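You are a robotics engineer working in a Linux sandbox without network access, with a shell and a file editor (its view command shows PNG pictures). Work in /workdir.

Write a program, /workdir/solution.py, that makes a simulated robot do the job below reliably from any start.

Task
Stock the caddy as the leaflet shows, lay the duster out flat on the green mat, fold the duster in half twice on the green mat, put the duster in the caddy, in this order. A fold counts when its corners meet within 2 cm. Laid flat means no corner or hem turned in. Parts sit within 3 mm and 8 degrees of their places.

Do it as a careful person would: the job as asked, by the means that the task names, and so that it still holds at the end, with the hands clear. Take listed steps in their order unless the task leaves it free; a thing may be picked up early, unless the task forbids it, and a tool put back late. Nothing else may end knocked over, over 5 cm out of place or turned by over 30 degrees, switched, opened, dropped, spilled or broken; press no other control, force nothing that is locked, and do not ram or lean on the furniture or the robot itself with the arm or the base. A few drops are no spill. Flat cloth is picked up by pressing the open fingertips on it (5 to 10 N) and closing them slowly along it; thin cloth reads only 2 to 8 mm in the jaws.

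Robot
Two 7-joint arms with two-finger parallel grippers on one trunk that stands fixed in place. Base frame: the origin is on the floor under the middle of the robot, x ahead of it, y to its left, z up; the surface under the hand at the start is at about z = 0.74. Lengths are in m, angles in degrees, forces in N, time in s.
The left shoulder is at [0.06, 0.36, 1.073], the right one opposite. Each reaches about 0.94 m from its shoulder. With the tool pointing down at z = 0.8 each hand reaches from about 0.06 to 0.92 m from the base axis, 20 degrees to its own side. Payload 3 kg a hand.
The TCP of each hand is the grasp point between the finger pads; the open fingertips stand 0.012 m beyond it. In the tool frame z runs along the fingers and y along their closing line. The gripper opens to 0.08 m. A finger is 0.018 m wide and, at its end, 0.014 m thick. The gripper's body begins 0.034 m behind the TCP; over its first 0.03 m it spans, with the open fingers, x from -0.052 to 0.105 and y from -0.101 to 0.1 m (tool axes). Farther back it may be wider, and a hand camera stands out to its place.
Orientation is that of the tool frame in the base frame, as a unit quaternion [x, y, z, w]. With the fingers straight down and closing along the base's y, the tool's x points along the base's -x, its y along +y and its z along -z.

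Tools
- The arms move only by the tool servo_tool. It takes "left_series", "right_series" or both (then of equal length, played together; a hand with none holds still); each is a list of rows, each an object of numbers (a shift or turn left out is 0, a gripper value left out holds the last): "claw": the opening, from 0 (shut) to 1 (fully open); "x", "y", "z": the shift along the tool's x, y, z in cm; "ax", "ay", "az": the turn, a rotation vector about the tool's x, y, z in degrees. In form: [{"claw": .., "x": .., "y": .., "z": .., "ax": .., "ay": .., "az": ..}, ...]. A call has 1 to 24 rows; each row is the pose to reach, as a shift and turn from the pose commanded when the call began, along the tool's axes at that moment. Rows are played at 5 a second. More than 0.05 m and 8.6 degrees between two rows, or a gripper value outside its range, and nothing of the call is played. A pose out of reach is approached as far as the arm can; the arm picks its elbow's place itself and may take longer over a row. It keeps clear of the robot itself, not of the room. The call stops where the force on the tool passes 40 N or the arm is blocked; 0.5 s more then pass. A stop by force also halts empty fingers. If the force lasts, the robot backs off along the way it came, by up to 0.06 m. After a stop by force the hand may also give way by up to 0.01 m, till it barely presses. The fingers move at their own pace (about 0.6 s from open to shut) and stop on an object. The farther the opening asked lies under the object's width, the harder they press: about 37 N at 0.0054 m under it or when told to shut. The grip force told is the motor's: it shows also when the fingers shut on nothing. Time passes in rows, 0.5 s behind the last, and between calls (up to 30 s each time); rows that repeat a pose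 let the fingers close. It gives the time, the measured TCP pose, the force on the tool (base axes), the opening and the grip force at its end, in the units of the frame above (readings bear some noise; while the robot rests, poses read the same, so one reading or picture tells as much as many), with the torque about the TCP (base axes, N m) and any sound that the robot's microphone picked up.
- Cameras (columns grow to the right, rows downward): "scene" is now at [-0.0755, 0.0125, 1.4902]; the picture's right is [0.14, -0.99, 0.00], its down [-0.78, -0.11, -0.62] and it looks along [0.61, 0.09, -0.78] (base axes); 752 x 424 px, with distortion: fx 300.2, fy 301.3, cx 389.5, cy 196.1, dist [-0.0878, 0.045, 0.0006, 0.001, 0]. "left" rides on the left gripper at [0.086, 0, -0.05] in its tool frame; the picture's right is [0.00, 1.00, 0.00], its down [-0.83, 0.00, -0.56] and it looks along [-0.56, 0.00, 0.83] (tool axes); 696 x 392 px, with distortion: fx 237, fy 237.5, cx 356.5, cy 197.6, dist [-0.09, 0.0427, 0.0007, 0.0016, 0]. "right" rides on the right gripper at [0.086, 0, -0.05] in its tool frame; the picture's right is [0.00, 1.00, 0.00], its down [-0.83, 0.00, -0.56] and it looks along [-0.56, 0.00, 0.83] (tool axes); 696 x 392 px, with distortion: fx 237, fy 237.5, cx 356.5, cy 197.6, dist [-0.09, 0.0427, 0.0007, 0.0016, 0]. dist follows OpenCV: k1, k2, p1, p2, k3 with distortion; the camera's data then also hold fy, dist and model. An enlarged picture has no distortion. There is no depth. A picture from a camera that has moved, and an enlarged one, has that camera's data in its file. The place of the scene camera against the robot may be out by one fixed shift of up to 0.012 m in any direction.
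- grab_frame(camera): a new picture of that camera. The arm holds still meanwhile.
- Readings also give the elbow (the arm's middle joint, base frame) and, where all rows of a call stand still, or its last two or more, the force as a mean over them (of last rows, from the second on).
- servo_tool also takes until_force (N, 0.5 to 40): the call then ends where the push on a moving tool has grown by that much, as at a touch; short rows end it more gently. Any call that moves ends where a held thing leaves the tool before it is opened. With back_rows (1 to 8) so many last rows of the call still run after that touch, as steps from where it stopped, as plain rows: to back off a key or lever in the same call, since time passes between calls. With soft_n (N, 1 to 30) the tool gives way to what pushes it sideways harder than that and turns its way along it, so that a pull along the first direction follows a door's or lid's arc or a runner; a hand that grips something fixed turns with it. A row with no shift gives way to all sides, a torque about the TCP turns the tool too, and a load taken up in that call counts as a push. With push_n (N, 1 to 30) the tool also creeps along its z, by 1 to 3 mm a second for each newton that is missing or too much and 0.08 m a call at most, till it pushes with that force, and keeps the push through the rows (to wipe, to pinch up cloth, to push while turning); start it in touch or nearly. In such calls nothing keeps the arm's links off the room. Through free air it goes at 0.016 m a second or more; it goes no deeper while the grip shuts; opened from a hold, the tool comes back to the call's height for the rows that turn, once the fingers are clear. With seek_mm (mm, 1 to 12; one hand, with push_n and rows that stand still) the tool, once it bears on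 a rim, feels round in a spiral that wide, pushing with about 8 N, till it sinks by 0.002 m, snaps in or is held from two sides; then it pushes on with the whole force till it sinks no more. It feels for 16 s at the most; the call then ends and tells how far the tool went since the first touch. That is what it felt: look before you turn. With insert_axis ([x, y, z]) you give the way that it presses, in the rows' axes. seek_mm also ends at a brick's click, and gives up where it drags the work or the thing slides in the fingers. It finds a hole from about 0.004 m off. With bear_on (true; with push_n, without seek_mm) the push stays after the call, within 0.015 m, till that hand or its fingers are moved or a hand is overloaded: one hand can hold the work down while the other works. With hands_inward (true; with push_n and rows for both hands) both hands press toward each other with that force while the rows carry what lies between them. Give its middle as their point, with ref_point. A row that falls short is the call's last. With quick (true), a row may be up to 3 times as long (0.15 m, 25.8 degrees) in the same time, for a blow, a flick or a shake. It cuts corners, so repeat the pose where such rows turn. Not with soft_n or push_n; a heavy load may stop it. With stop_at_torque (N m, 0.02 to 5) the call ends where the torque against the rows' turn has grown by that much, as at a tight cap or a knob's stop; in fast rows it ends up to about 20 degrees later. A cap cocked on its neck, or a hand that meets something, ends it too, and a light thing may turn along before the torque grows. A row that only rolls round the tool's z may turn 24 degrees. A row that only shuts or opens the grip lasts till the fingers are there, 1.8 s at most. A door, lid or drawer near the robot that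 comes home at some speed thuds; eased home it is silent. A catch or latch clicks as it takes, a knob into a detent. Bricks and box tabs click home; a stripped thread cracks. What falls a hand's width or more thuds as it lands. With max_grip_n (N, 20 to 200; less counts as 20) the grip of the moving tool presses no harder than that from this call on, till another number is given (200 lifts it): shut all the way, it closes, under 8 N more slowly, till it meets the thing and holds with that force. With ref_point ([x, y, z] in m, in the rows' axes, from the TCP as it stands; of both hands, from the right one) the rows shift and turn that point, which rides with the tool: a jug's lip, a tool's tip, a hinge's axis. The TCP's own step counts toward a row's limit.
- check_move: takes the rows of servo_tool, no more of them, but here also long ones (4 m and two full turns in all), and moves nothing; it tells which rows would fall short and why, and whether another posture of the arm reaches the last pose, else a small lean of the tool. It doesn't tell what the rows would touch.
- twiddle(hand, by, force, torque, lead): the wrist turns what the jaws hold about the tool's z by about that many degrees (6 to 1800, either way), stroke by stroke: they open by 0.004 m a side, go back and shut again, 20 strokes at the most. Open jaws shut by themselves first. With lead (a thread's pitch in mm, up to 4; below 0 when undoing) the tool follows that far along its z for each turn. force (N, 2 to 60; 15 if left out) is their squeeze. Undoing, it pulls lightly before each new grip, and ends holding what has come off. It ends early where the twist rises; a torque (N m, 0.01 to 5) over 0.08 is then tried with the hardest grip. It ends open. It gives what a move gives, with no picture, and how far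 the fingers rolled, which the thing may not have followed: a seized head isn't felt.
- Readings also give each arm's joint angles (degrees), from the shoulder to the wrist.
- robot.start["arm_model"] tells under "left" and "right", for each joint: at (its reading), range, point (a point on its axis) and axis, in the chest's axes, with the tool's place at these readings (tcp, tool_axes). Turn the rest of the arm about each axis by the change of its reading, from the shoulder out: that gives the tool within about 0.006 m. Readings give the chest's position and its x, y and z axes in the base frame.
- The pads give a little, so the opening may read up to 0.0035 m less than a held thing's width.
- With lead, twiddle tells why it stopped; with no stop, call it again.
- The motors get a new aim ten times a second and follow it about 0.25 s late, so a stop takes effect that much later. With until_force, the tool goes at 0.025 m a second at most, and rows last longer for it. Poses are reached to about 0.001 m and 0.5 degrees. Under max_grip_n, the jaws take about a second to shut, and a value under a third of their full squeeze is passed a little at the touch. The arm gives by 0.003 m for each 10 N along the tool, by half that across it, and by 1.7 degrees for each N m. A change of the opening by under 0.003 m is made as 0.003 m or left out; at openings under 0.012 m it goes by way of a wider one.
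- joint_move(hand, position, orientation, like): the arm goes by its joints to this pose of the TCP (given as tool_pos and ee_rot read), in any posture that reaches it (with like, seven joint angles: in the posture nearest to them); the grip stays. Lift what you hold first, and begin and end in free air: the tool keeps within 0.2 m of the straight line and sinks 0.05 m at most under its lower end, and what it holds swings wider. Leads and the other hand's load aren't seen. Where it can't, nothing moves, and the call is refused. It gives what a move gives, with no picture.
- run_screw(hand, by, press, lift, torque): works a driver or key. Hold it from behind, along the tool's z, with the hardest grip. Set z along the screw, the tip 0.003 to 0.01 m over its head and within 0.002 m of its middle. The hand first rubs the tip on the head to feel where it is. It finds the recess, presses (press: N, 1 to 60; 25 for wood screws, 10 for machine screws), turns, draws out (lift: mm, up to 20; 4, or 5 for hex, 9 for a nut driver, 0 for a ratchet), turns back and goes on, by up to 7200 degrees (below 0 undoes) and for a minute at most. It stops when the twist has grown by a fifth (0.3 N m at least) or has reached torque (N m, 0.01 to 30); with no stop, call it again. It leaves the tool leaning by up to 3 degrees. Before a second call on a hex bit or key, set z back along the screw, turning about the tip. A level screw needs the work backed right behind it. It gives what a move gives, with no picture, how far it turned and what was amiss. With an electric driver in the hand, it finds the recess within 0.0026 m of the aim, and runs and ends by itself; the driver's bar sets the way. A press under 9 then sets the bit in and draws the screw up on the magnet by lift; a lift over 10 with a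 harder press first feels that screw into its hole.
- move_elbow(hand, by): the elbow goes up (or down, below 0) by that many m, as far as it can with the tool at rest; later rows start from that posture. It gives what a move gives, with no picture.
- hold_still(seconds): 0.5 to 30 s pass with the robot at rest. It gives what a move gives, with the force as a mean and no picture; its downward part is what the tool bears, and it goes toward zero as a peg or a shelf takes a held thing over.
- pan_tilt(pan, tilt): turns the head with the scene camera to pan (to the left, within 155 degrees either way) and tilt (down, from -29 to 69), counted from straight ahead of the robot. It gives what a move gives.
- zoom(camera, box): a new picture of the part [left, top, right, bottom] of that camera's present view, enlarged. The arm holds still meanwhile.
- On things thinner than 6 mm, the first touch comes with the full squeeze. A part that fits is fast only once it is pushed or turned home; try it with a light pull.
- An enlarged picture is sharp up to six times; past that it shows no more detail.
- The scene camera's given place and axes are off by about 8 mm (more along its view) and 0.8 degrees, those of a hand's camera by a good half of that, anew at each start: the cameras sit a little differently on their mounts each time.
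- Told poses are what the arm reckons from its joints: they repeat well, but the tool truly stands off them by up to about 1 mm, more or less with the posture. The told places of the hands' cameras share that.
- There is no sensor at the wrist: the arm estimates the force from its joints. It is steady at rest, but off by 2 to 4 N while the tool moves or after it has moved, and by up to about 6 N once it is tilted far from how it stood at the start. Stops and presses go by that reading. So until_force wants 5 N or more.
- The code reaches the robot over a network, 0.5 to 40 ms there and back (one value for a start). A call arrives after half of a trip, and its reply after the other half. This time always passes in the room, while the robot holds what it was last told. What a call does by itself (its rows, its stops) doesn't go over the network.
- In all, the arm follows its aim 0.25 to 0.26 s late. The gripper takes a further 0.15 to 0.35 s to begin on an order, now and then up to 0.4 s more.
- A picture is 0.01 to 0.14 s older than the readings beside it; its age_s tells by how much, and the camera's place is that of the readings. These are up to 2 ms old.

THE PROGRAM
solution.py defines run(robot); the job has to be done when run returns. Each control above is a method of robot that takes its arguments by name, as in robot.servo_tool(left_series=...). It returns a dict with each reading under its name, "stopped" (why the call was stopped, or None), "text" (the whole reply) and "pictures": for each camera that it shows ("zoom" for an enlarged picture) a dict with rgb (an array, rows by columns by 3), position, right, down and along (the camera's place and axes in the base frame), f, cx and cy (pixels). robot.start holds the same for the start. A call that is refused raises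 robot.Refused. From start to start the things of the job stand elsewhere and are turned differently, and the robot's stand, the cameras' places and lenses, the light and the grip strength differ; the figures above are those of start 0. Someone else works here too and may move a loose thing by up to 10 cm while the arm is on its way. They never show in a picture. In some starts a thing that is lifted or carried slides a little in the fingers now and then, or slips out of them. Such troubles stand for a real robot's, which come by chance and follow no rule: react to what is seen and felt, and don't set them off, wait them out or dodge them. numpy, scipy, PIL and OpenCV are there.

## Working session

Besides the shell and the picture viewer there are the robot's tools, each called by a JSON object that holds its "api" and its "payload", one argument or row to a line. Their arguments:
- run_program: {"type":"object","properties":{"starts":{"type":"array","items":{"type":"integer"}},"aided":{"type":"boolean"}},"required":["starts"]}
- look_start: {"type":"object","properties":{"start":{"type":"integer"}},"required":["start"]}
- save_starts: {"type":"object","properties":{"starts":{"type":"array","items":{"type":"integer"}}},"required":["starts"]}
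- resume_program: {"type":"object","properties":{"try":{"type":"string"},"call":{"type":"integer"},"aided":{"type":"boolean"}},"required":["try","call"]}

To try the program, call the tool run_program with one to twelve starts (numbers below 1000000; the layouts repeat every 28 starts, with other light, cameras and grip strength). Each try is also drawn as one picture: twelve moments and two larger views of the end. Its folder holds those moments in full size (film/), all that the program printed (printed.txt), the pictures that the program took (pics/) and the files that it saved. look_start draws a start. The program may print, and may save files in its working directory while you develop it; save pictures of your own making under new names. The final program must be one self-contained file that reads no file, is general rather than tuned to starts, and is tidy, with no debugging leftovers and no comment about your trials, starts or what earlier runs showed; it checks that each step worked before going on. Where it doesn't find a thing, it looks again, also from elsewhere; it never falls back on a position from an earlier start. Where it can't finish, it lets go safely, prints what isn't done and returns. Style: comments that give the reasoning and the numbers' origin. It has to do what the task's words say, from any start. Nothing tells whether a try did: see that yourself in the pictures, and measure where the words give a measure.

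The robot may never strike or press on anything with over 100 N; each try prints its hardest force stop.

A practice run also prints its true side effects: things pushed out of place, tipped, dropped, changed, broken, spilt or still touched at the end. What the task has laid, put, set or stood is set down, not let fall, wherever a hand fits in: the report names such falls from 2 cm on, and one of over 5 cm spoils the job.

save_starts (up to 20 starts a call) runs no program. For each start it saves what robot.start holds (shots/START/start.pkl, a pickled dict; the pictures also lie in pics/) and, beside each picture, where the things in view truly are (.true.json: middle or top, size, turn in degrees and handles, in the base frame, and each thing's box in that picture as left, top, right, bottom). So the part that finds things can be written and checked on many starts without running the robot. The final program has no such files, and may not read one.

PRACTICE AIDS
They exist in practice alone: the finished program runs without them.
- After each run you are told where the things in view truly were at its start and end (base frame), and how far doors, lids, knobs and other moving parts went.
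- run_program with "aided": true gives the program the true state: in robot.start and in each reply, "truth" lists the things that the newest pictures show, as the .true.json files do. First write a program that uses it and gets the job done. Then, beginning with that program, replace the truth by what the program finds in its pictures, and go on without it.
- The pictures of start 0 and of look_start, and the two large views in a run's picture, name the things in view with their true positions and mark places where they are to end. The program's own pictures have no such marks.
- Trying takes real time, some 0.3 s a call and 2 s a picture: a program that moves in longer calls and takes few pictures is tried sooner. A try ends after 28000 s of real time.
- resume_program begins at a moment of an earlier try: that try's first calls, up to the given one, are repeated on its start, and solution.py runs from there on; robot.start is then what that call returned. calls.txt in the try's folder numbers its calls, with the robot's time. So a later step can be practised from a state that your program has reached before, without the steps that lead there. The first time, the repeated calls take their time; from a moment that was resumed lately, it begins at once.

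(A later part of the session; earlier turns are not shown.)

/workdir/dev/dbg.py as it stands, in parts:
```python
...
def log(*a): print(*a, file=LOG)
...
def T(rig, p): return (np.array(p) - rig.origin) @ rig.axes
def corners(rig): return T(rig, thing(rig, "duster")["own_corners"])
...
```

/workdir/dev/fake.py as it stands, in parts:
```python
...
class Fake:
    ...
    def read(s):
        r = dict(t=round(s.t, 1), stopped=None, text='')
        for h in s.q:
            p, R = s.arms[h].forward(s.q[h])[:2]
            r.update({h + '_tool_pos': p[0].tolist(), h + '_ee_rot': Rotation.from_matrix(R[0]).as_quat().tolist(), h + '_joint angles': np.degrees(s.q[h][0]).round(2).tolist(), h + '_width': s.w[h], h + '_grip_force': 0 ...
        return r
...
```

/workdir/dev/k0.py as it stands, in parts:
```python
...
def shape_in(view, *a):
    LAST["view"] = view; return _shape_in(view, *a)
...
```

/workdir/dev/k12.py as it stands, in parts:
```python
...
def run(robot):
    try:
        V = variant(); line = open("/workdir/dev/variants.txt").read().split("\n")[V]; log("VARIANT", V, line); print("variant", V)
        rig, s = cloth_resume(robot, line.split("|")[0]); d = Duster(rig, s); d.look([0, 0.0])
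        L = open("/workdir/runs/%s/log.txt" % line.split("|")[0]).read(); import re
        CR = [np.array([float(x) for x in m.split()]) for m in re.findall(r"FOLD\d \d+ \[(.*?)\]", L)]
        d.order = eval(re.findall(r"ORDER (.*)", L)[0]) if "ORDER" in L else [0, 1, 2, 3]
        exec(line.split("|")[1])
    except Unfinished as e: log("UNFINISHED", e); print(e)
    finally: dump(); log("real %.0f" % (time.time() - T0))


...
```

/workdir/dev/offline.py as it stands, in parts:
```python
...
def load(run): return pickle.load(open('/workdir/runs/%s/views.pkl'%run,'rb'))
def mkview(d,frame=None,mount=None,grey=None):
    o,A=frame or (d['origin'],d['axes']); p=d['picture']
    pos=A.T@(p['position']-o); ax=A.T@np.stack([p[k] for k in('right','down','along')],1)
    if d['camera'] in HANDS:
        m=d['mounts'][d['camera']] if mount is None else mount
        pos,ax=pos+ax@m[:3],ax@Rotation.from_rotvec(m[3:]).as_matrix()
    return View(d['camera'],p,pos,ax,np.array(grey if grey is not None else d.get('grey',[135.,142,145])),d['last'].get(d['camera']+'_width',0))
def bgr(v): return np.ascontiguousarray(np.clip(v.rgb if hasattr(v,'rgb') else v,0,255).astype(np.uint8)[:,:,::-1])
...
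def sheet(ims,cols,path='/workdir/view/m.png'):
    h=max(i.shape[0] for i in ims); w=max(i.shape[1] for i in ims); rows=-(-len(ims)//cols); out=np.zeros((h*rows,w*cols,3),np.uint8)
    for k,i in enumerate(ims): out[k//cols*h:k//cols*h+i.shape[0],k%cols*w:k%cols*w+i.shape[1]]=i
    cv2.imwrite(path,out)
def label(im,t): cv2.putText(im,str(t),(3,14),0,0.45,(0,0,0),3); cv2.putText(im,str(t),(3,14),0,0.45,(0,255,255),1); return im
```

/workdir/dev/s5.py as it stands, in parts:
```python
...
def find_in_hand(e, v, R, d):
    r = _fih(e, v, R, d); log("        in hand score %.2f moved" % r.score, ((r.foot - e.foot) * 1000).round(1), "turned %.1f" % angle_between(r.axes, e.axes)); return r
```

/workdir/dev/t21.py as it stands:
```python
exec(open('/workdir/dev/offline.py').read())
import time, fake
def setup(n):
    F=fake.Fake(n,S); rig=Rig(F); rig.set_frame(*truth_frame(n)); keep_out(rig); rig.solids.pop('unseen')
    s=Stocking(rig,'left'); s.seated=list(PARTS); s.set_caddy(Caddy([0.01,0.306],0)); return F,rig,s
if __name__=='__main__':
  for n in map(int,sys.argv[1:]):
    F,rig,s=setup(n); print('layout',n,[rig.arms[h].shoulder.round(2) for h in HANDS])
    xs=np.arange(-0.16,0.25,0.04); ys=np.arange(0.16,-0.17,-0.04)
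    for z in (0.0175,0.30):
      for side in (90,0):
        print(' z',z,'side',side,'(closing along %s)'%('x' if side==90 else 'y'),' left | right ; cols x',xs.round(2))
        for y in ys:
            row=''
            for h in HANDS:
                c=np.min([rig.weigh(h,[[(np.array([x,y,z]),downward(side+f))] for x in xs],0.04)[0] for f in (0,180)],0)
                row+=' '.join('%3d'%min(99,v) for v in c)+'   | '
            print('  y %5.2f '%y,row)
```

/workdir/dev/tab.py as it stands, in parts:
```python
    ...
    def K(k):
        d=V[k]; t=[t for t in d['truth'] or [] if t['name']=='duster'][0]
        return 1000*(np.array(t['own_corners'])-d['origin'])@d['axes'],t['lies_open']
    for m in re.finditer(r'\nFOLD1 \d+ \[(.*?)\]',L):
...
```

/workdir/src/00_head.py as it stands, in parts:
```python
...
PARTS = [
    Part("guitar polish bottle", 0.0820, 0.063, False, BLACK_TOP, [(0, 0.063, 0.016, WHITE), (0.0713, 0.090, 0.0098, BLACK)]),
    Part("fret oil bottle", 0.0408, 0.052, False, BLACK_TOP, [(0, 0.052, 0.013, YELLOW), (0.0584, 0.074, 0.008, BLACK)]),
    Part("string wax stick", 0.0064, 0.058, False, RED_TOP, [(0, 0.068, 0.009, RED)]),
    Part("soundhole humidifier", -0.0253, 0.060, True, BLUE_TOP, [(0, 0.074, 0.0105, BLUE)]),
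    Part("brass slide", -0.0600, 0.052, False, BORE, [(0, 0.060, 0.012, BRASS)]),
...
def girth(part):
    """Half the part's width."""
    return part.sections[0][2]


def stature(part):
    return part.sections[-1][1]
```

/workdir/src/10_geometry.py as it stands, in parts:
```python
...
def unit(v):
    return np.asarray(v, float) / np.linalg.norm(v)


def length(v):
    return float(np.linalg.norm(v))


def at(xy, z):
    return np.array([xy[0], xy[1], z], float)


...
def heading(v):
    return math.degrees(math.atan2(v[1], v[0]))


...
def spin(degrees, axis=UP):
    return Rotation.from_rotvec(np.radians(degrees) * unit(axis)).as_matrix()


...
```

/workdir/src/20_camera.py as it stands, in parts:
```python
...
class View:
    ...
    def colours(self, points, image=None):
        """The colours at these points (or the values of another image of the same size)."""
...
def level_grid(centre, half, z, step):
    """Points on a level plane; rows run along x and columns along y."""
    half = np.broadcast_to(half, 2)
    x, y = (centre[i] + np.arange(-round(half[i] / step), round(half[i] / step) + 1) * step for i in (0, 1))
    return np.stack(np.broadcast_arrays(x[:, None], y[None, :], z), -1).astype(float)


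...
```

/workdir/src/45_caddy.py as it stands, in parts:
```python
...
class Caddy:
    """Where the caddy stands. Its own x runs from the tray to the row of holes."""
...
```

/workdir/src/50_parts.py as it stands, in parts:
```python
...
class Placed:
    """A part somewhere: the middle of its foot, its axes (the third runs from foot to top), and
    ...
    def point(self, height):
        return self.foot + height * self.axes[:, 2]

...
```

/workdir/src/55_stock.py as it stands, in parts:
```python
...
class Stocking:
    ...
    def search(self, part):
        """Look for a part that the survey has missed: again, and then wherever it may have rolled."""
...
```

```bash
cd /workdir && cat > dev/t62.py <<'EOF'
exec(open('/workdir/dev/offline.py').read())
V=load('080_start8'); t0=None
for i,d in enumerate(V):
    if d['last']['t']!=t0 and 20<d['last']['t']<300: print(i,d['last']['t'],d['tag'],d['last']['left_joint angles'], ((np.array(d['last']['left_tool_pos'])-d['origin'])@d['axes']).round(3))
    t0=d['last']['t']
s0=pickle.load(open('/workdir/shots/8/start.pkl','rb')); print(s0['arm_model']['left']['range'])
EOF
python3 dev/t62.py | cut -c1-150; cat dev/t20.py | head -50
```

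```text
3 20.4  [9.6, 7.3, 37.1, 115.6, -7.3, 73.4, -8.8] [ 0.014 -0.024  0.286]
4 23.4  [33.7, 20.9, 27.9, 129.5, -18.0, 33.6, 91.8] [-0.112 -0.134  0.116]
5 26.1  [19.9, -26.7, 17.4, 152.2, 9.5, 53.5, 46.0] [-0.047  0.107  0.283]
31 28.6 survey  [-1.4, -30.8, 5.6, 144.6, 3.3, 66.4, 62.5] [0.004 0.309 0.359]
33 30.4 survey  [3.4, -36.2, -1.9, 148.7, -1.0, 67.6, 32.2] [-0.022  0.334  0.359]
35 33.8 survey  [16.9, -32.5, -26.6, 142.7, -15.0, 67.8, -60.2] [0.005 0.432 0.36 ]
37 37.0 survey  [29.4, -2.0, -14.5, 145.5, -38.8, 36.9, -73.5] [0.079 0.255 0.191]
38 62.1 approach guitar polish bottle [3.3, -11.7, -30.8, 161.1, -18.7, 47.1, -11.1] [-0.106  0.491  0.139]
40 76.2 measure guitar polish bottle [17.5, 19.1, -22.5, 126.1, 6.8, 54.1, -9.9] [0.11  0.388 0.124]
42 77.9 measure guitar polish bottle [16.8, 22.3, -21.6, 125.9, 8.3, 51.4, -10.8] [0.111 0.387 0.1  ]
44 85.7 check_seat guitar polish bottle [17.4, 17.3, -22.3, 125.7, 5.2, 56.3, -8.5] [0.111 0.387 0.14 ]
46 88.7 approach fret oil bottle [1.4, 1.2, -20.2, 155.4, 27.1, 20.9, -88.9] [0.014 0.48  0.125]
48 104.6 measure fret oil bottle [-8.3, 12.9, 7.8, 140.5, -26.1, 26.3, 97.9] [0.112 0.347 0.112]
50 106.3 measure fret oil bottle [-7.1, 16.2, 6.3, 140.1, -29.1, 23.7, 100.9] [0.11  0.345 0.089]
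52 114.1 check_seat fret oil bottle [-7.2, 8.4, 7.6, 141.2, -23.4, 29.4, 95.9] [0.11  0.346 0.14 ]
54 117.7 approach string wax stick [-20.5, 20.9, 21.1, 127.5, -13.7, 33.9, 10.6] [0.171 0.331 0.118]
56 130.6 measure string wax stick [-17.4, 12.7, 19.8, 140.1, -9.3, 28.2, 100.3] [0.11  0.313 0.117]
58 132.6 measure string wax stick [-16.1, 16.6, 18.1, 139.1, -11.6, 26.0, 102.4] [0.111 0.313 0.094]
60 136.9 measure string wax stick [-15.2, 16.4, 17.2, 139.1, -12.8, 26.6, 103.6] [0.11  0.314 0.094]
62 144.6 check_seat string wax stick [-15.9, 9.5, 18.8, 139.6, -7.1, 31.9, 99.4] [0.111 0.313 0.14 ]
64 146.8 approach soundhole humidifier [-37.4, 17.7, 19.6, 129.2, 0.5, 42.1, 37.1] [0.116 0.486 0.124]
66 160.8 measure soundhole humidifier [-24.8, 13.7, 29.4, 140.2, 7.2, 27.2, 87.9] [0.11  0.283 0.12 ]
68 162.5 measure soundhole humidifier [-22.8, 17.5, 27.0, 139.6, 4.0, 24.3, 89.6] [0.111 0.282 0.096]
70 169.9 check_seat soundhole humidifier [-23.7, 10.4, 28.6, 140.0, 9.0, 30.5, 87.3] [0.11  0.283 0.14 ]
72 172.8 approach brass slide [-35.8, -5.3, 14.5, 166.7, 4.6, 18.6, 64.1] [-0.061  0.473  0.11 ]
74 186.0 measure brass slide [-22.9, 16.3, 31.8, 138.1, -17.5, 29.2, 98.6] [0.109 0.249 0.112]
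76 188.0 measure brass slide [-20.3, 20.2, 28.7, 137.1, -21.5, 26.7, 101.6] [0.111 0.247 0.089]
78 192.4 measure brass slide [-19.4, 20.0, 27.9, 137.2, -22.3, 26.6, 102.5] [0.111 0.247 0.089]
80 197.0 measure brass slide [-19.1, 20.2, 27.4, 137.1, -22.4, 26.4, 102.4] [0.112 0.249 0.087]
82 201.3 measure brass slide [-19.0, 19.9, 27.3, 137.3, -22.0, 26.4, 102.1] [0.112 0.249 0.088]
84 205.7 measure brass slide [-18.7, 19.9, 27.1, 137.3, -21.9, 26.4, 102.2] [0.111 0.248 0.088]
86 210.2 measure brass slide [-17.9, 19.9, 26.6, 137.0, -22.2, 26.8, 102.6] [0.112 0.248 0.088]
88 229.4 survey  [35.6, -26.8, -26.8, 138.9, -12.5, 65.7, 106.5] [0.04  0.299 0.358]
90 232.0 survey  [41.9, -44.2, -34.3, 147.3, -24.2, 73.1, 53.3] [-0.021  0.334  0.359]
92 235.4 survey  [57.1, -57.7, -54.8, 139.5, -43.7, 85.0, -35.0] [0.004 0.432 0.36 ]
94 238.6 survey  [104.3, -33.4, -86.3, 141.5, -68.6, 61.5, -55.5] [0.079 0.254 0.192]
95 246.8 approach brass slide [147.9, -12.6, -114.3, 152.0, -27.7, 24.9, 118.8] [-0.049  0.08   0.112]
97 258.3 survey  [134.5, 34.9, -135.3, 138.1, 25.6, 70.2, 74.6] [0.039 0.3   0.359]
99 262.7 survey  [132.5, 48.7, -139.5, 146.7, 29.9, 76.2, 4.1] [-0.021  0.334  0.36 ]
101 269.5 survey  [121.9, 22.5, -137.3, 131.5, 16.3, 66.4, -144.1] [0.076 0.432 0.359]
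103 273.1 survey  [129.1, -5.9, -112.4, 138.5, -38.7, 47.0, -59.3] [0.093 0.248 0.191]
104 280.4 approach brass slide [150.5, -11.4, -116.6, 152.1, -26.0, 24.6, 117.3] [-0.049  0.082  0.112]
106 291.7 survey  [133.5, 35.4, -134.5, 137.8, 26.3, 70.6, 73.9] [0.039 0.299 0.36 ]
108 296.1 survey  [134.3, 47.6, -140.9, 147.0, 28.9, 75.4, 5.0] [-0.022  0.334  0.359]
[[-164.0, 164.0], [-99.0, 99.0], [-164.0, 164.0], [6.0, 174.0], [-164.0, 164.0], [-33.0, 179.0], [-209.0, 119.0]]
exec(open('/workdir/dev/t21.py').read().split("if __name__")[0])
LEAF={0:(.278,-2),2:(.236,-5),8:(.222,-3),7:(.264,-1),14:(.266,0),15:(.28,-3),23:(.262,-1),4:(.276,-1),22:(.236,-3),19:(.23,4),1:(.238,3),3:(.248,0)}
def poly(P):
    P=np.array(P,float); return Shape(np.concatenate([np.linspace(P[i-1],P[i],int(length(P[i]-P[i-1])*1000),endpoint=False) for i in range(len(P))]),True,None)
def setup2(n):
    F,rig,s=setup(n); x,t=LEAF[n]; axes=spin(t)@spin(20,[0,1,0])
    rig.solids['leaflet']=Solid([x,0.29,0]+axes@[0.03,0,0.142],[0.03,0.24,0.145],axes); return F,rig,s
S.closeup=lambda *a: None; S.gaps=lambda *a: None
for n in map(int,sys.argv[1:]):
    F,rig,s=setup2(n); d=Duster(rig,s)
    d.look=lambda e: None; d.unmoved=lambda *a: True; d.has_cloth=lambda h: True
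    _c=d.plan_lay; LAST=[None]; rig.n=0; os.chdir('/tmp')
    if hasattr(S,'LAST'): S.LAST.update(im=np.zeros((300,300,3),np.uint8),K=np.random.rand(4,3))
    def ch(g,o,sp):
        t=time.time(); r=_c(g,o,sp); LAST[0]=r[1] or LAST[0]
        print('   plan',o.hang,'cost %.1f'%r[0],r[1] and (r[1][0],r[1][2].round(3).tolist(),round(float(r[1][3]),1)),[(h,(path[0][0][:2]*1000).round().tolist(),round(heading(path[0][1][:,0])),(path[-1][0][:2]*1000).round().tolist()) for h,path,q in r[2] or []],'%.1fs'%(time.time()-t)); return r
    d.plan_lay=ch; print(n)
    _f=d.fold
    def pf(choices,*a):
        costs = d.rate([[stations(grip, steps) for grip, steps in moves] for moves, _, _ in choices])[0]
        print("   fold", [(int(i), choices[i][1][-1].round(1).tolist(), round(float(costs[i]), 1), round(float(choices[i][2]), 1)) for i in np.argsort(costs + [c[2] for c in choices])[:3]]); return _f(choices,*a)
    d.fold=pf
    def put(P): P=np.array(P)@np.array([way(LAST[0][0]),way(LAST[0][0]+90)])+LAST[0][1]; d.shape=poly(P)
    def half():
        C=d.shape.corners; f=-d.creases[-1]; d.shape=poly(C+np.maximum(0,(d.shape.middle-C)@f)[:,None]*f-(SIDE/4*f if len(d.creases)==1 else 0))
    try:
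        SQ=np.array(SQUARE.outline)[[0,1,3,2]]
        d.shape=poly([[.2,-.02],[.25,-.1],[.38,-.08],[.33,.04]]); d.spread()
        put([(0.023, 0), (-0.1,0.03),(-0.25, 0.07), (-0.325, 0), (-0.26, -0.06)]); d.spread()
        put([(0,-.175),(0,.175),(-.175,0)]); d.curl=.009; d.peel(); d.spread()
        put(SQ); _re=d.reach; d.reach=lambda *a:(lambda r:(print('   reach',r,end=''),r)[1])(_re(*a)); keep=d.shape; d.shape=poly((keep.corners-keep.middle)*0.95+keep.middle+[0.03,0.02]); d.smooth(); d.draw_onto_mat(); d.shape=keep; print('  sq',d.flaws()); d.rounds=2; d.spread(); put(SQ); d.fold_first()
        half(); d.fold_second(); half(); d.skim(); d.press(.028,.006); print(d.neat(.125)); _r=d.rate; d.rate=lambda *a:(lambda r:(print('   stow',r[0].round(1)),r)[1])(_r(*a)); d.stow(); d.shape=poly(np.array([[-1,-1],[1,-1],[1,1],[-1,1]])*.064+[-.03,.316]); d.skim(); d.press(.028,.006); print('  t',F.t,F.short[:5])
    except (Unfinished,IndexError) as e: print(repr(e),F.short[-6:],rig.pose("right")[0],rig.pose("left")[0])
```

```bash
cd /workdir && cat > dev/t60.py <<'EOF'
exec(open('/workdir/dev/offline.py').read())
ims=[]
for run in ('080_start8','080_start14','080_start22'):
  V=load(run); seen=set()
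  for i,d in enumerate(V):
    if d['tag'].startswith('measure') and d['picture'].get('dist') is None and d['tag'] not in seen and any(k in d['tag'] for k in('wax','humid')):
        seen.add(d['tag']); im=bgr(mkview(d)); ims.append(label(cv2.resize(im,None,fx=420/im.shape[0],fy=420/im.shape[0]),run+d['tag']))
sheet(ims,3)
EOF
python3 dev/t60.py; grep -v "in hand\|measure\|servo_tool" runs/080_start22/log.txt | sed -n 3,45p | cut -c1-130 | grep -n "False\|up False\|survey"; python3 - <<'EOF'
import json,glob
for f in sorted(glob.glob('/workdir/shots/0/pics/*scene.true.json'))[:1]:
    for t in json.load(open(f))['things']:
        if any(k in t['name'] for k in ('wax','humid','slide','place')): print({k:v for k,v in t.items() if k!='box'})
EOF
```

```text
7:  33.8 survey  -> None 
11:  73.3 insert guitar polish bottle -> False 
18:  83.7 survey  -> None 
{'name': 'brass slide', 'centre': [0.368, 0.49, 0.77], 'size': [0.024, 0.024, 0.06], 'yaw': 4.0, 'tilt': 0, 'foot_top_z': [0.74, 0.8]}
{'name': 'string wax stick', 'centre': [0.29, 0.421, 0.774], 'size': [0.018, 0.018, 0.068], 'yaw': -73.0, 'tilt': 0, 'foot_top_z': [0.74, 0.808]}
{'name': 'soundhole humidifier', 'centre': [0.541, 0.492, 0.777], 'size': [0.021, 0.021, 0.074], 'yaw': 73.0, 'tilt': 0, 'foot_top_z': [0.74, 0.814]}
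```

View /workdir/view/m.png

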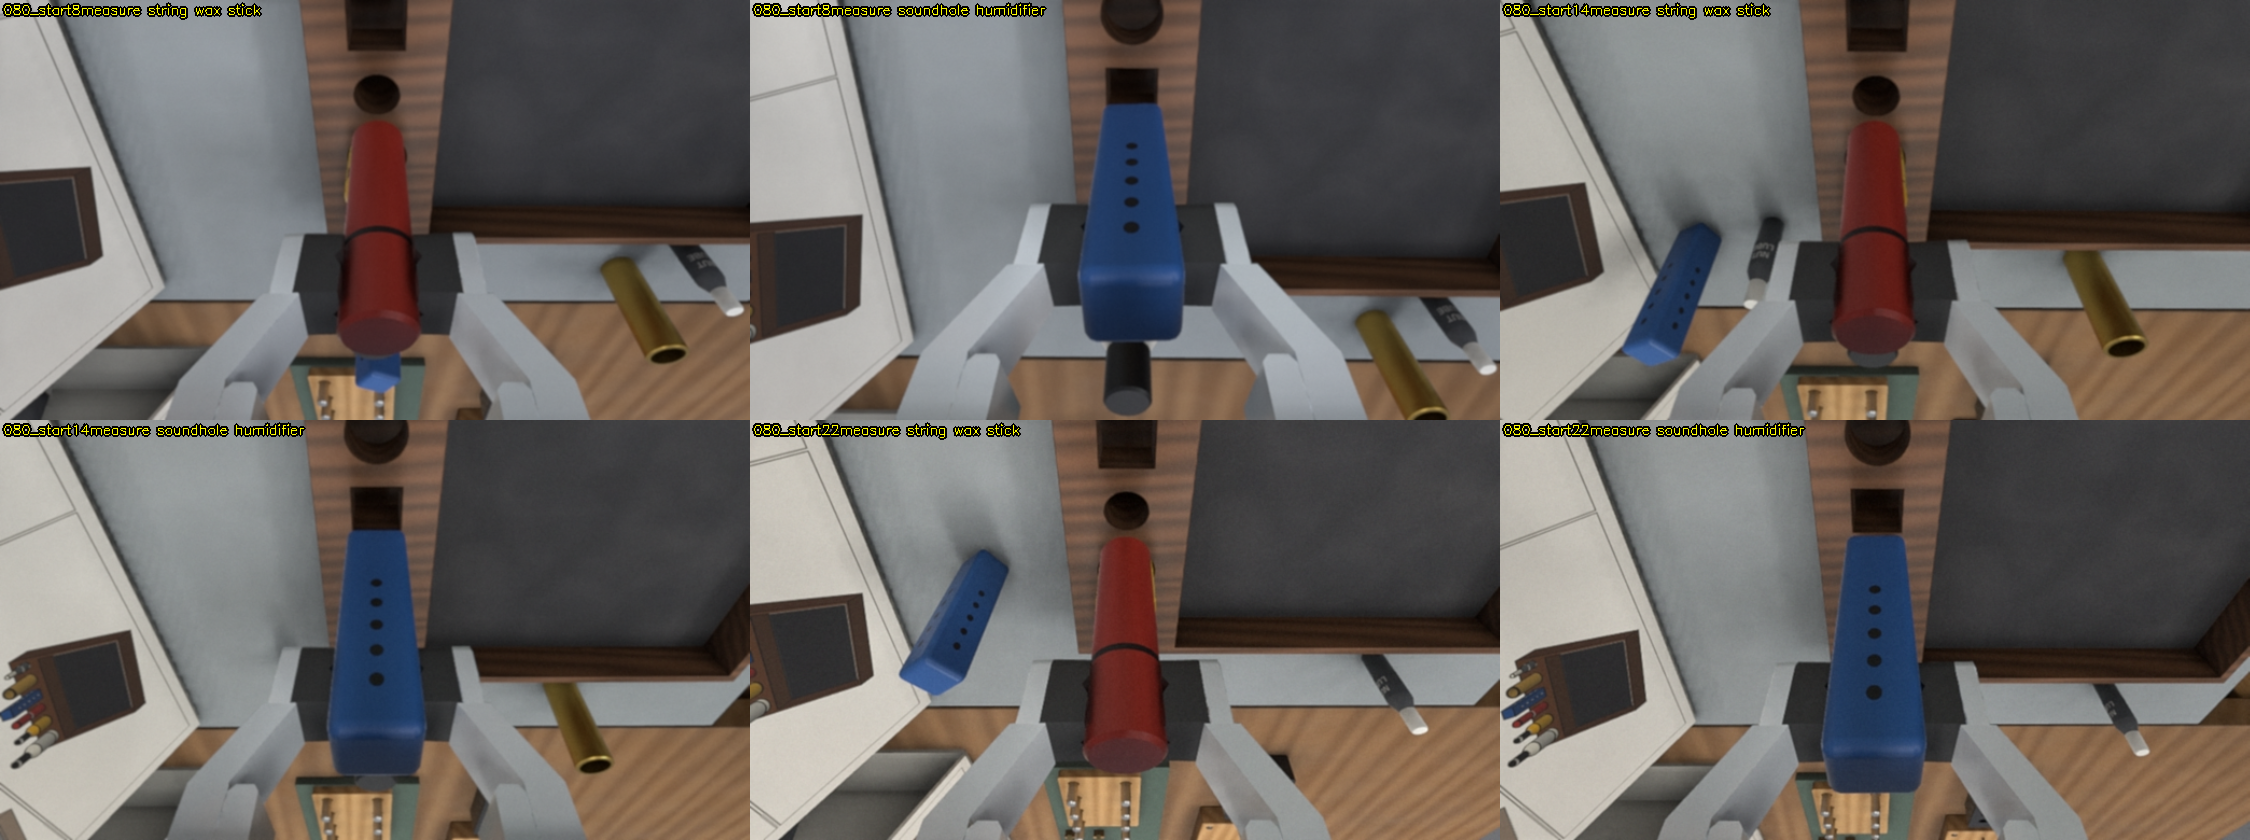

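```bash
cd /workdir && cat > dev/t63.py <<'EOF'
exec(open('/workdir/dev/offline.py').read())
for run in ('080_start8','080_start14','080_start22'):
  V=load(run); seen=set()
  for i,d in enumerate(V):
    if d['tag'].startswith('measure') and d['picture'].get('dist') is None and d['tag'] not in seen and any(k in d['tag'] for k in('wax','humid')):
        seen.add(d['tag']); v=mkview(d); v.opening=0.08; part=[p for p in PARTS if p.name==d['tag'][8:]][0]
        t=[t for t in d['truth'] if t['name']==part.name][0]; c=(np.array(t['centre'])-d['origin'])@d['axes']
        R=d['axes'].T@Rotation.from_quat(d['last']['left_ee_rot']).as_matrix()
        pl=find_in_hand(Placed(part,c-[0,0,stature(part)/2]),v,R,0.002)
        to=at(unit((v.position-pl.foot)[:2]),0); hs=np.arange(0.002,stature(part),0.0005)
        s=v.colours(np.array([pl.point(h)+girth(part)*to for h in hs]),v.shades)[0].max(-1)
        m=[round(hs[k]*1000,1) for k in range(3,len(hs)-3) if s[k]==s[k-3:k+4].min() and s[k]<np.median(s)-0.35]
        print(run,part.name,round(pl.score,2),m,(s.min()-np.median(s)).round(2))
EOF
python3 dev/t63.py; cat dev/t21.py | head -60
```

```text
080_start8 string wax stick 0.88 [np.float64(47.5)] -1.01
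080_start8 soundhole humidifier 0.95 [np.float64(30.0), np.float64(38.0), np.float64(46.0), np.float64(54.5), np.float64(62.5)] -1.07
080_start14 string wax stick 0.95 [np.float64(47.0)] -1.02
080_start14 soundhole humidifier 1.0 [np.float64(30.0), np.float64(38.0), np.float64(46.0), np.float64(53.5), np.float64(63.0)] -1.15
080_start22 string wax stick 1.0 [np.float64(47.0)] -0.93
080_start22 soundhole humidifier 1.0 [np.float64(30.0), np.float64(38.0), np.float64(45.0), np.float64(53.0), np.float64(61.5)] -1.05
exec(open('/workdir/dev/offline.py').read())
import time, fake
def setup(n):
    F=fake.Fake(n,S); rig=Rig(F); rig.set_frame(*truth_frame(n)); keep_out(rig); rig.solids.pop('unseen')
    s=Stocking(rig,'left'); s.seated=list(PARTS); s.set_caddy(Caddy([0.01,0.306],0)); return F,rig,s
if __name__=='__main__':
  for n in map(int,sys.argv[1:]):
    F,rig,s=setup(n); print('layout',n,[rig.arms[h].shoulder.round(2) for h in HANDS])
    xs=np.arange(-0.16,0.25,0.04); ys=np.arange(0.16,-0.17,-0.04)
    for z in (0.0175,0.30):
      for side in (90,0):
        print(' z',z,'side',side,'(closing along %s)'%('x' if side==90 else 'y'),' left | right ; cols x',xs.round(2))
        for y in ys:
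            row=''
            for h in HANDS:
                c=np.min([rig.weigh(h,[[(np.array([x,y,z]),downward(side+f))] for x in xs],0.04)[0] for f in (0,180)],0)
                row+=' '.join('%3d'%min(99,v) for v in c)+'   | '
            print('  y %5.2f '%y,row)
```

```bash
cd /workdir && for s in 13 14 22; do echo == $s; awk '/STOCKED/{exit} {print}' runs/080_start$s/log.txt | grep -B7 -A3 "\-> False" | grep -v best_place | cut -c1-230 | sed 's/the commanded pose.*\[(/[(/' | head -24; done; cat dev/fake.py | head -60
```

```text
== 13
 196.0 measure brass slide -> True foot-hole [-0.4  0.1  7. ] tilt 0.1 grip 0.0 err [ 0.1 -0.4 -0. ] tilt 1
   call 141 servo_tool | stopped in row 4 (left hand): the force on the tool changed by as much as was asked; [('left', [109.0, 246.0, 83.0], [1.0, -0.0, -1.0])]
        in hand score 1.00 moved [ 0.1 -0.2  0.2] turned 0.2
 200.5 measure brass slide -> True foot-hole [-0.2 -0.7  7.2] tilt 0.1 grip 0.2 err [ 0.4 -0.4  0.2] tilt 1
   call 147 servo_tool | stopped in row 3 (left hand): the force on the tool changed by as much as was asked; [('left', [112.0, 250.0, 83.0], [-1.0, 1.0, -0.0])]
   call 152 servo_tool | stopped in row 8 (left hand): the force on the tool changed by as much as was asked; [('left', [-50.0, 80.0, 55.0], [1.0, 1.0, -0.0])]
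 217.4 put_down brass slide -> None 
 217.4 insert brass slide -> False 
 228.3 survey  -> None 
--
 257.7 check_seat brass slide -> True 
 261.5 approach graphite tube -> [183. 281.   0.] score 0.70 up True err [ 0.8 -1.6  0.1] tilt 0 
 268.2 grasp graphite tube -> True 
        in hand score 0.85 moved [-0.5 -0.3  0.1] turned 0.2
 273.4 measure graphite tube -> True foot-hole [-1.   0.3 29.9] tilt 0.3 grip 0.2 err [-0.5  0.3 -0.1] tilt 1
        in hand score 0.89 moved [-0.5 -0.   0.1] turned 0.2
 275.4 measure graphite tube -> False foot-hole [-0.3 -0.9  7.8] tilt 0.5 grip 0.1 err [-0.7 -0.   0.8] tilt 1
   call 199 servo_tool | stopped in row 13 (left hand): the force on the tool changed by as much as was asked; [('left', [111.0, 217.0, 62.0], [-1.0, 0.0, -2.0])]
 283.0 insert graphite tube -> True 
 283.0 check_seat graphite tube -> True 
== 14
 200.3 measure brass slide -> True foot-hole [0.5 0.2 7.4] tilt 0.3 grip -0.6 err [-0.3  2.6  0.4] tilt 1
   call 142 servo_tool | stopped in row 4 (left hand): the force on the tool changed by as much as was asked; [('left', [111.0, 244.0, 82.0], [1.0, -0.0, -0.0])]
        in hand score 0.99 moved [-0.  -0.8  0.1] turned 0.2
 204.9 measure brass slide -> True foot-hole [-0.4 -0.4  8.3] tilt 0.1 grip -0.4 err [-0.3  1.4  0.3] tilt 1
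   call 148 servo_tool | stopped in row 3 (left hand): the force on the tool changed by as much as was asked; [('left', [111.0, 249.0, 82.0], [2.0, 0.0, -1.0])]
   call 153 servo_tool | stopped in row 7 (left hand): the force on the tool changed by as much as was asked; [('left', [-49.0, 80.0, 54.0], [-1.0, 0.0, -1.0])]
 221.4 put_down brass slide -> None 
 221.4 insert brass slide -> False 
 232.5 survey  -> None 
--
 267.0 check_seat brass slide -> True 
 271.4 approach graphite tube -> [176. 424.   0.] score 0.61 up True err [2.  0.9 0.2] tilt 0 
 278.1 grasp graphite tube -> True 
        in hand score 0.84 moved [1.  0.7 0.1] turned 0.3
 284.2 measure graphite tube -> True foot-hole [ 0.9  0.9 29.7] tilt 0.5 grip 0.8 err [-0.1  3.  -0.3] tilt 1
        in hand score 0.87 moved [0.2 0.  0.1] turned 0.4
 286.2 measure graphite tube -> False foot-hole [0.5 0.1 7.2] tilt 0.9 grip 0.6 err [0.3 2.9 0.2] tilt 1
   call 207 servo_tool | stopped in row 13 (left hand): the force on the tool changed by as much as was asked; [('left', [111.0, 215.0, 63.0], [1.0, 1.0, 1.0])]
 294.5 insert graphite tube -> True 
 294.5 check_seat graphite tube -> True 
== 22
  33.8 survey  -> None 
  58.1 approach guitar polish bottle -> [104. 494.   0.] score 0.77 up True err [ 2.5 -0.4  0.5] tilt 0 
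   call 30 servo_tool | stopped in row 4 (left hand): the held thing left the tool; [('left', [104.0, 494.0, 94.0], [-1.0, -1.0, -0.0])]
  66.5 grasp guitar polish bottle -> True 
  73.3 insert guitar polish bottle -> False 
--
 251.0 approach graphite tube -> [-66. 454.  -0.] score 0.72 up True err [-1.   2.7 -0. ] tilt 0 
 258.4 grasp graphite tube -> True 
        in hand score 0.91 moved [-0.3 -0.4  1. ] turned 0.1
 264.9 measure graphite tube -> True foot-hole [ 0.9 -0.9 30.8] tilt 0.3 grip -0.5 err [0.3 1.7 0.8] tilt 0
        in hand score 0.93 moved [-0.4  0.   0.1] turned 0.2
 266.8 measure graphite tube -> False foot-hole [-0.2  0.8  7.6] tilt 0.5 grip -0.7 err [0.2 1.3 0.6] tilt 0
   call 176 servo_tool | stopped in row 13 (left hand): the force on the tool changed by as much as was asked; [('left', [110.0, 217.0, 62.0], [-1.0, -2.0, 1.0])]
 274.6 insert graphite tube -> True 
 274.6 check_seat graphite tube -> True 
"""A kinematic stand-in for the robot: checks rows and planning without the simulator."""
import pickle, numpy as np, json, glob
from scipy.spatial.transform import Rotation
class Fake:
    class Refused(Exception): pass
    def __init__(s, n, S):
        s.start = pickle.load(open('/workdir/shots/%d/start.pkl' % n, 'rb')); s.S = S
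        s.arms = {h: S.Arm(s.start['arm_model'][h], np.array(s.start['chest position']), np.eye(3)) for h in S.HANDS}
        s.q = {h: np.radians(s.start[h + '_joint angles'])[None] for h in S.HANDS}; s.w = {h: 0.08 for h in S.HANDS}; s.t = 0; s.trace = []; s.short = []
        s.T = {}
        for f in glob.glob('/workdir/shots/%d/pics/*.true.json' % n):
            for t in json.load(open(f))['things']: s.T[t['name']] = t
    def read(s):
        r = dict(t=round(s.t, 1), stopped=None, text='')
        for h in s.q:
            p, R = s.arms[h].forward(s.q[h])[:2]
            r.update({h + '_tool_pos': p[0].tolist(), h + '_ee_rot': Rotation.from_matrix(R[0]).as_quat().tolist(), h + '_joint angles': np.degrees(s.q[h][0]).round(2).tolist(), h + '_width': s.w[h], h + '_grip_force': 0, h + '_ft_force': [0, 0, 0]})
        return r
    def servo_tool(s, left_series=None, right_series=None, **k):
        ser = {h: x for h, x in (('left', left_series), ('right', right_series)) if x}
        base = {h: [a[0] for a in s.arms[h].forward(s.q[h])[:2]] for h in ser}; prev = dict(base)
        n = len(next(iter(ser.values()))); assert 1 <= n <= 24 and all(len(x) == n for x in ser.values())
        for i in range(n):
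            for h, rows in ser.items():
                g = rows[i].get; p0, R0 = base[h]
                p = p0 + R0 @ np.array([g('x', 0), g('y', 0), g('z', 0)]) / 100; R = R0 @ Rotation.from_rotvec([g('ax', 0), g('ay', 0), g('az', 0)], degrees=True).as_matrix()
                assert np.linalg.norm(p - prev[h][0]) < 0.05 + 1e-9 or s.short, 'shift'
                assert s.S.angle_between(R, prev[h][1]) < 8.6 or s.short, 'turn'
                prev[h] = p, R
                s.q[h], m = s.arms[h].solve(p[None], R[None], s.q[h], 5)
                if m[0] > 0.003: s.short.append((round(s.t, 1), h, round(float(m[0]), 3)))
                if 'claw' in rows[i]: s.w[h] = rows[i]['claw'] * 0.08
            s.t += 0.2; s.trace.append((s.t, dict(s.q), dict(s.w)))
        s.t += 0.5
        return s.read()
    def hold_still(s, seconds): s.t += seconds; return s.read()
    def joint_move(s, hand, position, orientation, like): s.q[hand] = np.radians(like)[None]; return s.read()
```

```bash
cd /workdir && cat > dev/t64.py <<'EOF'
exec(open('/workdir/dev/offline.py').read())
import glob,re
for f in sorted(glob.glob('/workdir/runs/080_start*/log.txt')):
    run=f.split('/')[-2]; L=open(f).read().split('\n'); V=load(run); out=[]
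    for i,l in enumerate(L):
        m=re.match(r' *([\d.]+) measure (brass slide|fret oil bottle|string wax stick)',l)
        if m and 'call' in L[i+1]:
            t=float(m.group(1)); d=[d for d in V if abs(d['last']['t']-t)<0.06][0]; R=d['axes'].T@Rotation.from_quat(d['last']['left_ee_rot']).as_matrix()
            z=re.search(r"\[\('left', \[(.*?)\]",L[i+1]).group(1).replace('.0','').split(', ')
            if m.group(2)[0]=='b' or int(z[2])>72: out.append('%s s%d l%d w%.1f %s,%s,%s%s'%(m.group(2)[0],heading(R[:,0]),np.degrees(np.arcsin(R[2,0])),d['last']['left_width']*1000,*z,' OK' if int(z[2])<72 else ''))
    c=[t for d in V[:45] for t in d['truth'] or [] if t['name']=='caddy' and 'centre' in t][-1]; d=V[44]
    print(run,(((np.array(c['centre'])-d['origin'])@d['axes'])[:2]*1000+[100,-60]).round(1),' | '.join(out))
EOF
python3 dev/t64.py; python3 - <<'EOF'
import json,glob
for f in sorted(glob.glob('/workdir/shots/0/pics/*scene.true.json'))[:1]:
    d=json.load(open(f)); print(d.keys())
    for k in d:
        if k!='things': print(k,str(d[k])[:1500])
    print([t['name'] for t in d['things']])
EOF
```

```text
080_start10 [110.6 245.3] s s-89 l0 w17.1 110,315,88 | b s-90 l0 w23.6 111,248,58 OK
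080_start12 [111.8 245. ] 
080_start13 [109.5 247.4] b s-134 l17 w23.7 111,248,83 | b s-134 l17 w23.7 110,247,82 | b s-134 l17 w23.7 109,247,82 | b s-134 l17 w23.7 111,248,82 | b s-134 l16 w23.7 109,246,83 | b s-134 l16 w23.7 112,250,83 | b s-89 l0 w23.4 110,249,57 OK
080_start14 [110.5 244.7] b s-89 l0 w23.5 112,247,82 | b s-89 l0 w23.5 111,247,82 | b s-89 l0 w23.5 111,245,82 | b s-89 l0 w23.5 111,247,82 | b s-89 l0 w23.5 111,244,82 | b s-89 l-1 w23.5 111,249,82 | b s-90 l0 w23.4 111,248,82 | b s-90 l0 w23.4 111,247,58 OK
080_start16 [111.3 245.5] b s-90 l0 w23.6 111,247,57 OK
080_start17 [111.  245.6] b s-89 l0 w23.7 112,248,58 OK
080_start18 [109.6 247.2] b s-89 l0 w23.6 111,248,58 OK
080_start21 [108.2 246.1] b s-90 l0 w23.4 109,249,59 OK
080_start22 [110.6 246. ] b s-134 l18 w23.8 111,246,82 | b s-134 l17 w23.8 111,247,82 | b s-135 l17 w23.8 110,245,82 | b s-134 l16 w23.8 111,246,62 OK
080_start25 [110.  247.8] 
080_start6 [112.3 246.1] 
080_start8 [110.9 245.3] s s-89 l0 w17.1 111,314,87 | b s-104 l0 w23.6 112,249,82 | b s-104 l0 w23.6 112,249,81 | b s-104 l0 w23.6 111,247,82 | b s-104 l0 w23.6 112,249,81 | b s-104 l0 w23.6 111,246,82 | b s-104 l0 w23.6 112,250,81
dict_keys(['time_s', 'things'])
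time_s 0.0
['graphite tube', 'brass slide', 'fret oil bottle', 'string wax stick', 'guitar polish bottle', 'soundhole humidifier', 'duster', 'green mat', 'caddy', 'burnt valve', 'thumb nut', 'retainer bar', 'pickup cover', 'amplifier chassis', 'burnt valve', 'black coil']
```

```bash
cd /workdir && cat > dev/tab2.py <<'EOF'
exec(open('/workdir/dev/offline.py').read())
import re,glob
for run in sys.argv[1:]:
  for f in sorted(glob.glob('/workdir/runs/%s_start*/log.txt'%run)):
    name=f.split('/')[-2]; L=open(f).read().split('\nFOLD1')[0].split('\n'); op=''; out=[]
    V=[d for d in load(name) if 'held' in d]; k=-1
    for i,l in enumerate(L):
        if ' take True' in l: op='S'
        if l.strip() in('smooth','draw_onto_mat'): op=l.strip()[:2]
        if 'LOOK area' in l:
            k+=1; a=float(l.split('area')[1].split()[0])
            m=re.search(r'(\[\[.*\]\])',L[i+1])
            if a>0.9 and m:
                K=np.array(eval(m.group(1)),float)[:,:2]; c=K.mean(0); v=mkview(V[k]); sh=shape_in(v,Caddy([0.01,0.306],0),c/1000,0.2,0.001)
                C=sh.corners*1000; j=np.argmin(np.linalg.norm(C-K[0],axis=1)); C=np.roll(C,-j,0)
                out.append('%s %.2f %d/%d'%(op,a,length(K[0]-K[2])-length(K[1]-K[3]),length(C[0]-C[2])-length(C[1]-C[3])))
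            elif out: out.append('%s %.2f'%(op,a))
    print(name,' | '.join(out))
EOF
python3 dev/tab2.py 079 080
```

```text
079_start0 sm 0.93 12/8 | S 1.02 6/-12 | S 0.52
079_start1 
079_start11 sm 0.93 -1/-3 | sm 0.93 0/-6 | S 1.04 6/-1 | S 0.53
079_start14 sm 1.02 0/1 | sm 1.02 0/1 | S 0.99 15/2 | sm 1.03 10/-4 | S 0.91 40/14 | sm 1.03 3/-2 | S 0.52
079_start15 S 1.01 29/0 | sm 1.01 29/-2 | dr 1.01 30/-2 | S 0.52
079_start2 sm 1.00 36/10 | sm 1.00 37/9 | S 1.02 30/9 | sm 1.02 30/9 | S 1.00 36/17 | sm 1.01 37/7 | S 1.03 50/15 | sm 1.03 35/13 | sm 1.03 33/14 | dr 1.03 34/16 | S 0.53
079_start20 sm 0.93 26/5 | sm 1.04 6/-10 | sm 1.03 5/-9 | S 1.04 5/-5 | sm 1.04 3/-6 | sm 1.04 3/-6 | S 0.53
079_start23 S 0.93 -42/-35 | sm 0.93 -21/-1 | S 1.00 80/21 | sm 1.03 2/2 | S 0.53
079_start3 S 0.91 3/-15 | sm 1.00 19/-31 | sm 1.02 24/-23 | S 1.03 22/-9 | sm 1.03 6/-9 | dr 1.04 5/-10 | S 0.52
079_start5 S 0.90 -6/-1 | sm 0.84 | S 1.01 -4/-2 | sm 1.01 -4/-3 | S 0.52
079_start7 sm 0.93 23/-8 | sm 0.99 11/-11 | sm 1.00 7/-9 | sm 1.01 8/-7 | S 1.02 10/-2 | sm 1.02 5/-2 | S 0.52
079_start9 sm 1.02 -3/-2 | sm 1.02 -3/-1 | S 1.02 -3/-1 | S 0.52
080_start10 S 0.95 65/36 | sm 0.93 67/17 | sm 0.92 67/14 | S 1.02 34/2 | sm 1.02 14/1 | S 0.52
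080_start12 S 1.00 13/8 | sm 1.01 16/10 | dr 1.02 17/12 | S 0.54
080_start13 S 0.99 24/0 | sm 1.01 26/-15 | S 0.80 | S 0.99 26/-12 | sm 1.02 28/-15 | sm 1.02 28/-16
080_start14 S 1.02 2/-3 | dr 1.02 4/3 | S 0.52
080_start16 S 1.01 2/-18 | sm 1.02 -3/-14 | dr 1.03 -2/-13 | S 0.53
080_start17 S 0.98 27/17 | sm 1.01 14/1 | sm 1.01 14/1 | dr 1.00 12/-4
080_start18 S 0.96 24/24 | sm 0.97 26/24
080_start21 S 1.01 1/-19 | sm 1.02 -8/-19 | S 0.52
080_start22 sm 0.97 70/49 | sm 0.98 69/48
080_start25 S 0.98 6/-6 | sm 0.99 7/-8 | sm 0.99 2/-7 | S 0.99 1/-1 | sm 1.01 3/-9 | sm 1.01 3/-9 | S 0.51
080_start6 S 0.96 31/15 | sm 0.98 33/21 | sm 0.99 33/23
080_start8 S 0.90 33/3 | sm 0.87 | S 1.01 13/20 | sm 1.01 12/23 | sm 1.01 12/23 | S 0.53
```

```bash
cd /workdir && cat > dev/cv.py <<'EOF'
exec(open('/workdir/dev/offline.py').read())
import re,glob
ims=[]
for name in sys.argv[1:]:
    L=open('/workdir/runs/%s/log.txt'%name).read(); k=L[:L.index('\nFLAT')].count('LOOK area')-1
    d=[d for d in load(name) if 'held' in d][k]; v=mkview(d)
    t=[t for t in d['truth'] if t['name']=='duster'][0]; K=(np.array(t['own_corners'])-d['origin'])@d['axes']
    sh=shape_in(v,Caddy([0.01,0.306],0),K.mean(0)[:2],0.2,0.001)
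    for i,k in enumerate(K):
        j=np.argmin(np.linalg.norm(sh.corners-k[:2],axis=1)); c=sh.corners[j]; out=unit(c-sh.middle); A=spin(heading(out)-45); W=200; h=0.035
        g=level_grid([0,0],h,0.004,2*h/W)[:W,:W]; cen=c-0.022*out
        im=bgr(v.colours(g@A.T+at(cen,0))[0][::-1,::-1]).copy()
        px=lambda p:(lambda q:(int((h-q[1])/(2*h)*W),int((h-q[0])/(2*h)*W)))((p[:2]-cen)@A[:2,:2])
        cv2.circle(im,px(k),3,(255,0,0),-1); cv2.circle(im,px(c),3,(0,0,255),-1)
        ims.append(label(im,'%s c%d z%d s%d in%d'%(name[1:3]+'_'+name[9:],i,1000*k[2],1000*sh.shortfalls[j],1000*(c-k[:2])@out)))
sheet(ims,8)
EOF
python3 dev/cv.py 079_start15 079_start2 080_start12 080_start8 080_start10 080_start14 080_start16 080_start21 079_start3 079_start7 080_start25 079_start0
```

```text
(no output)
```

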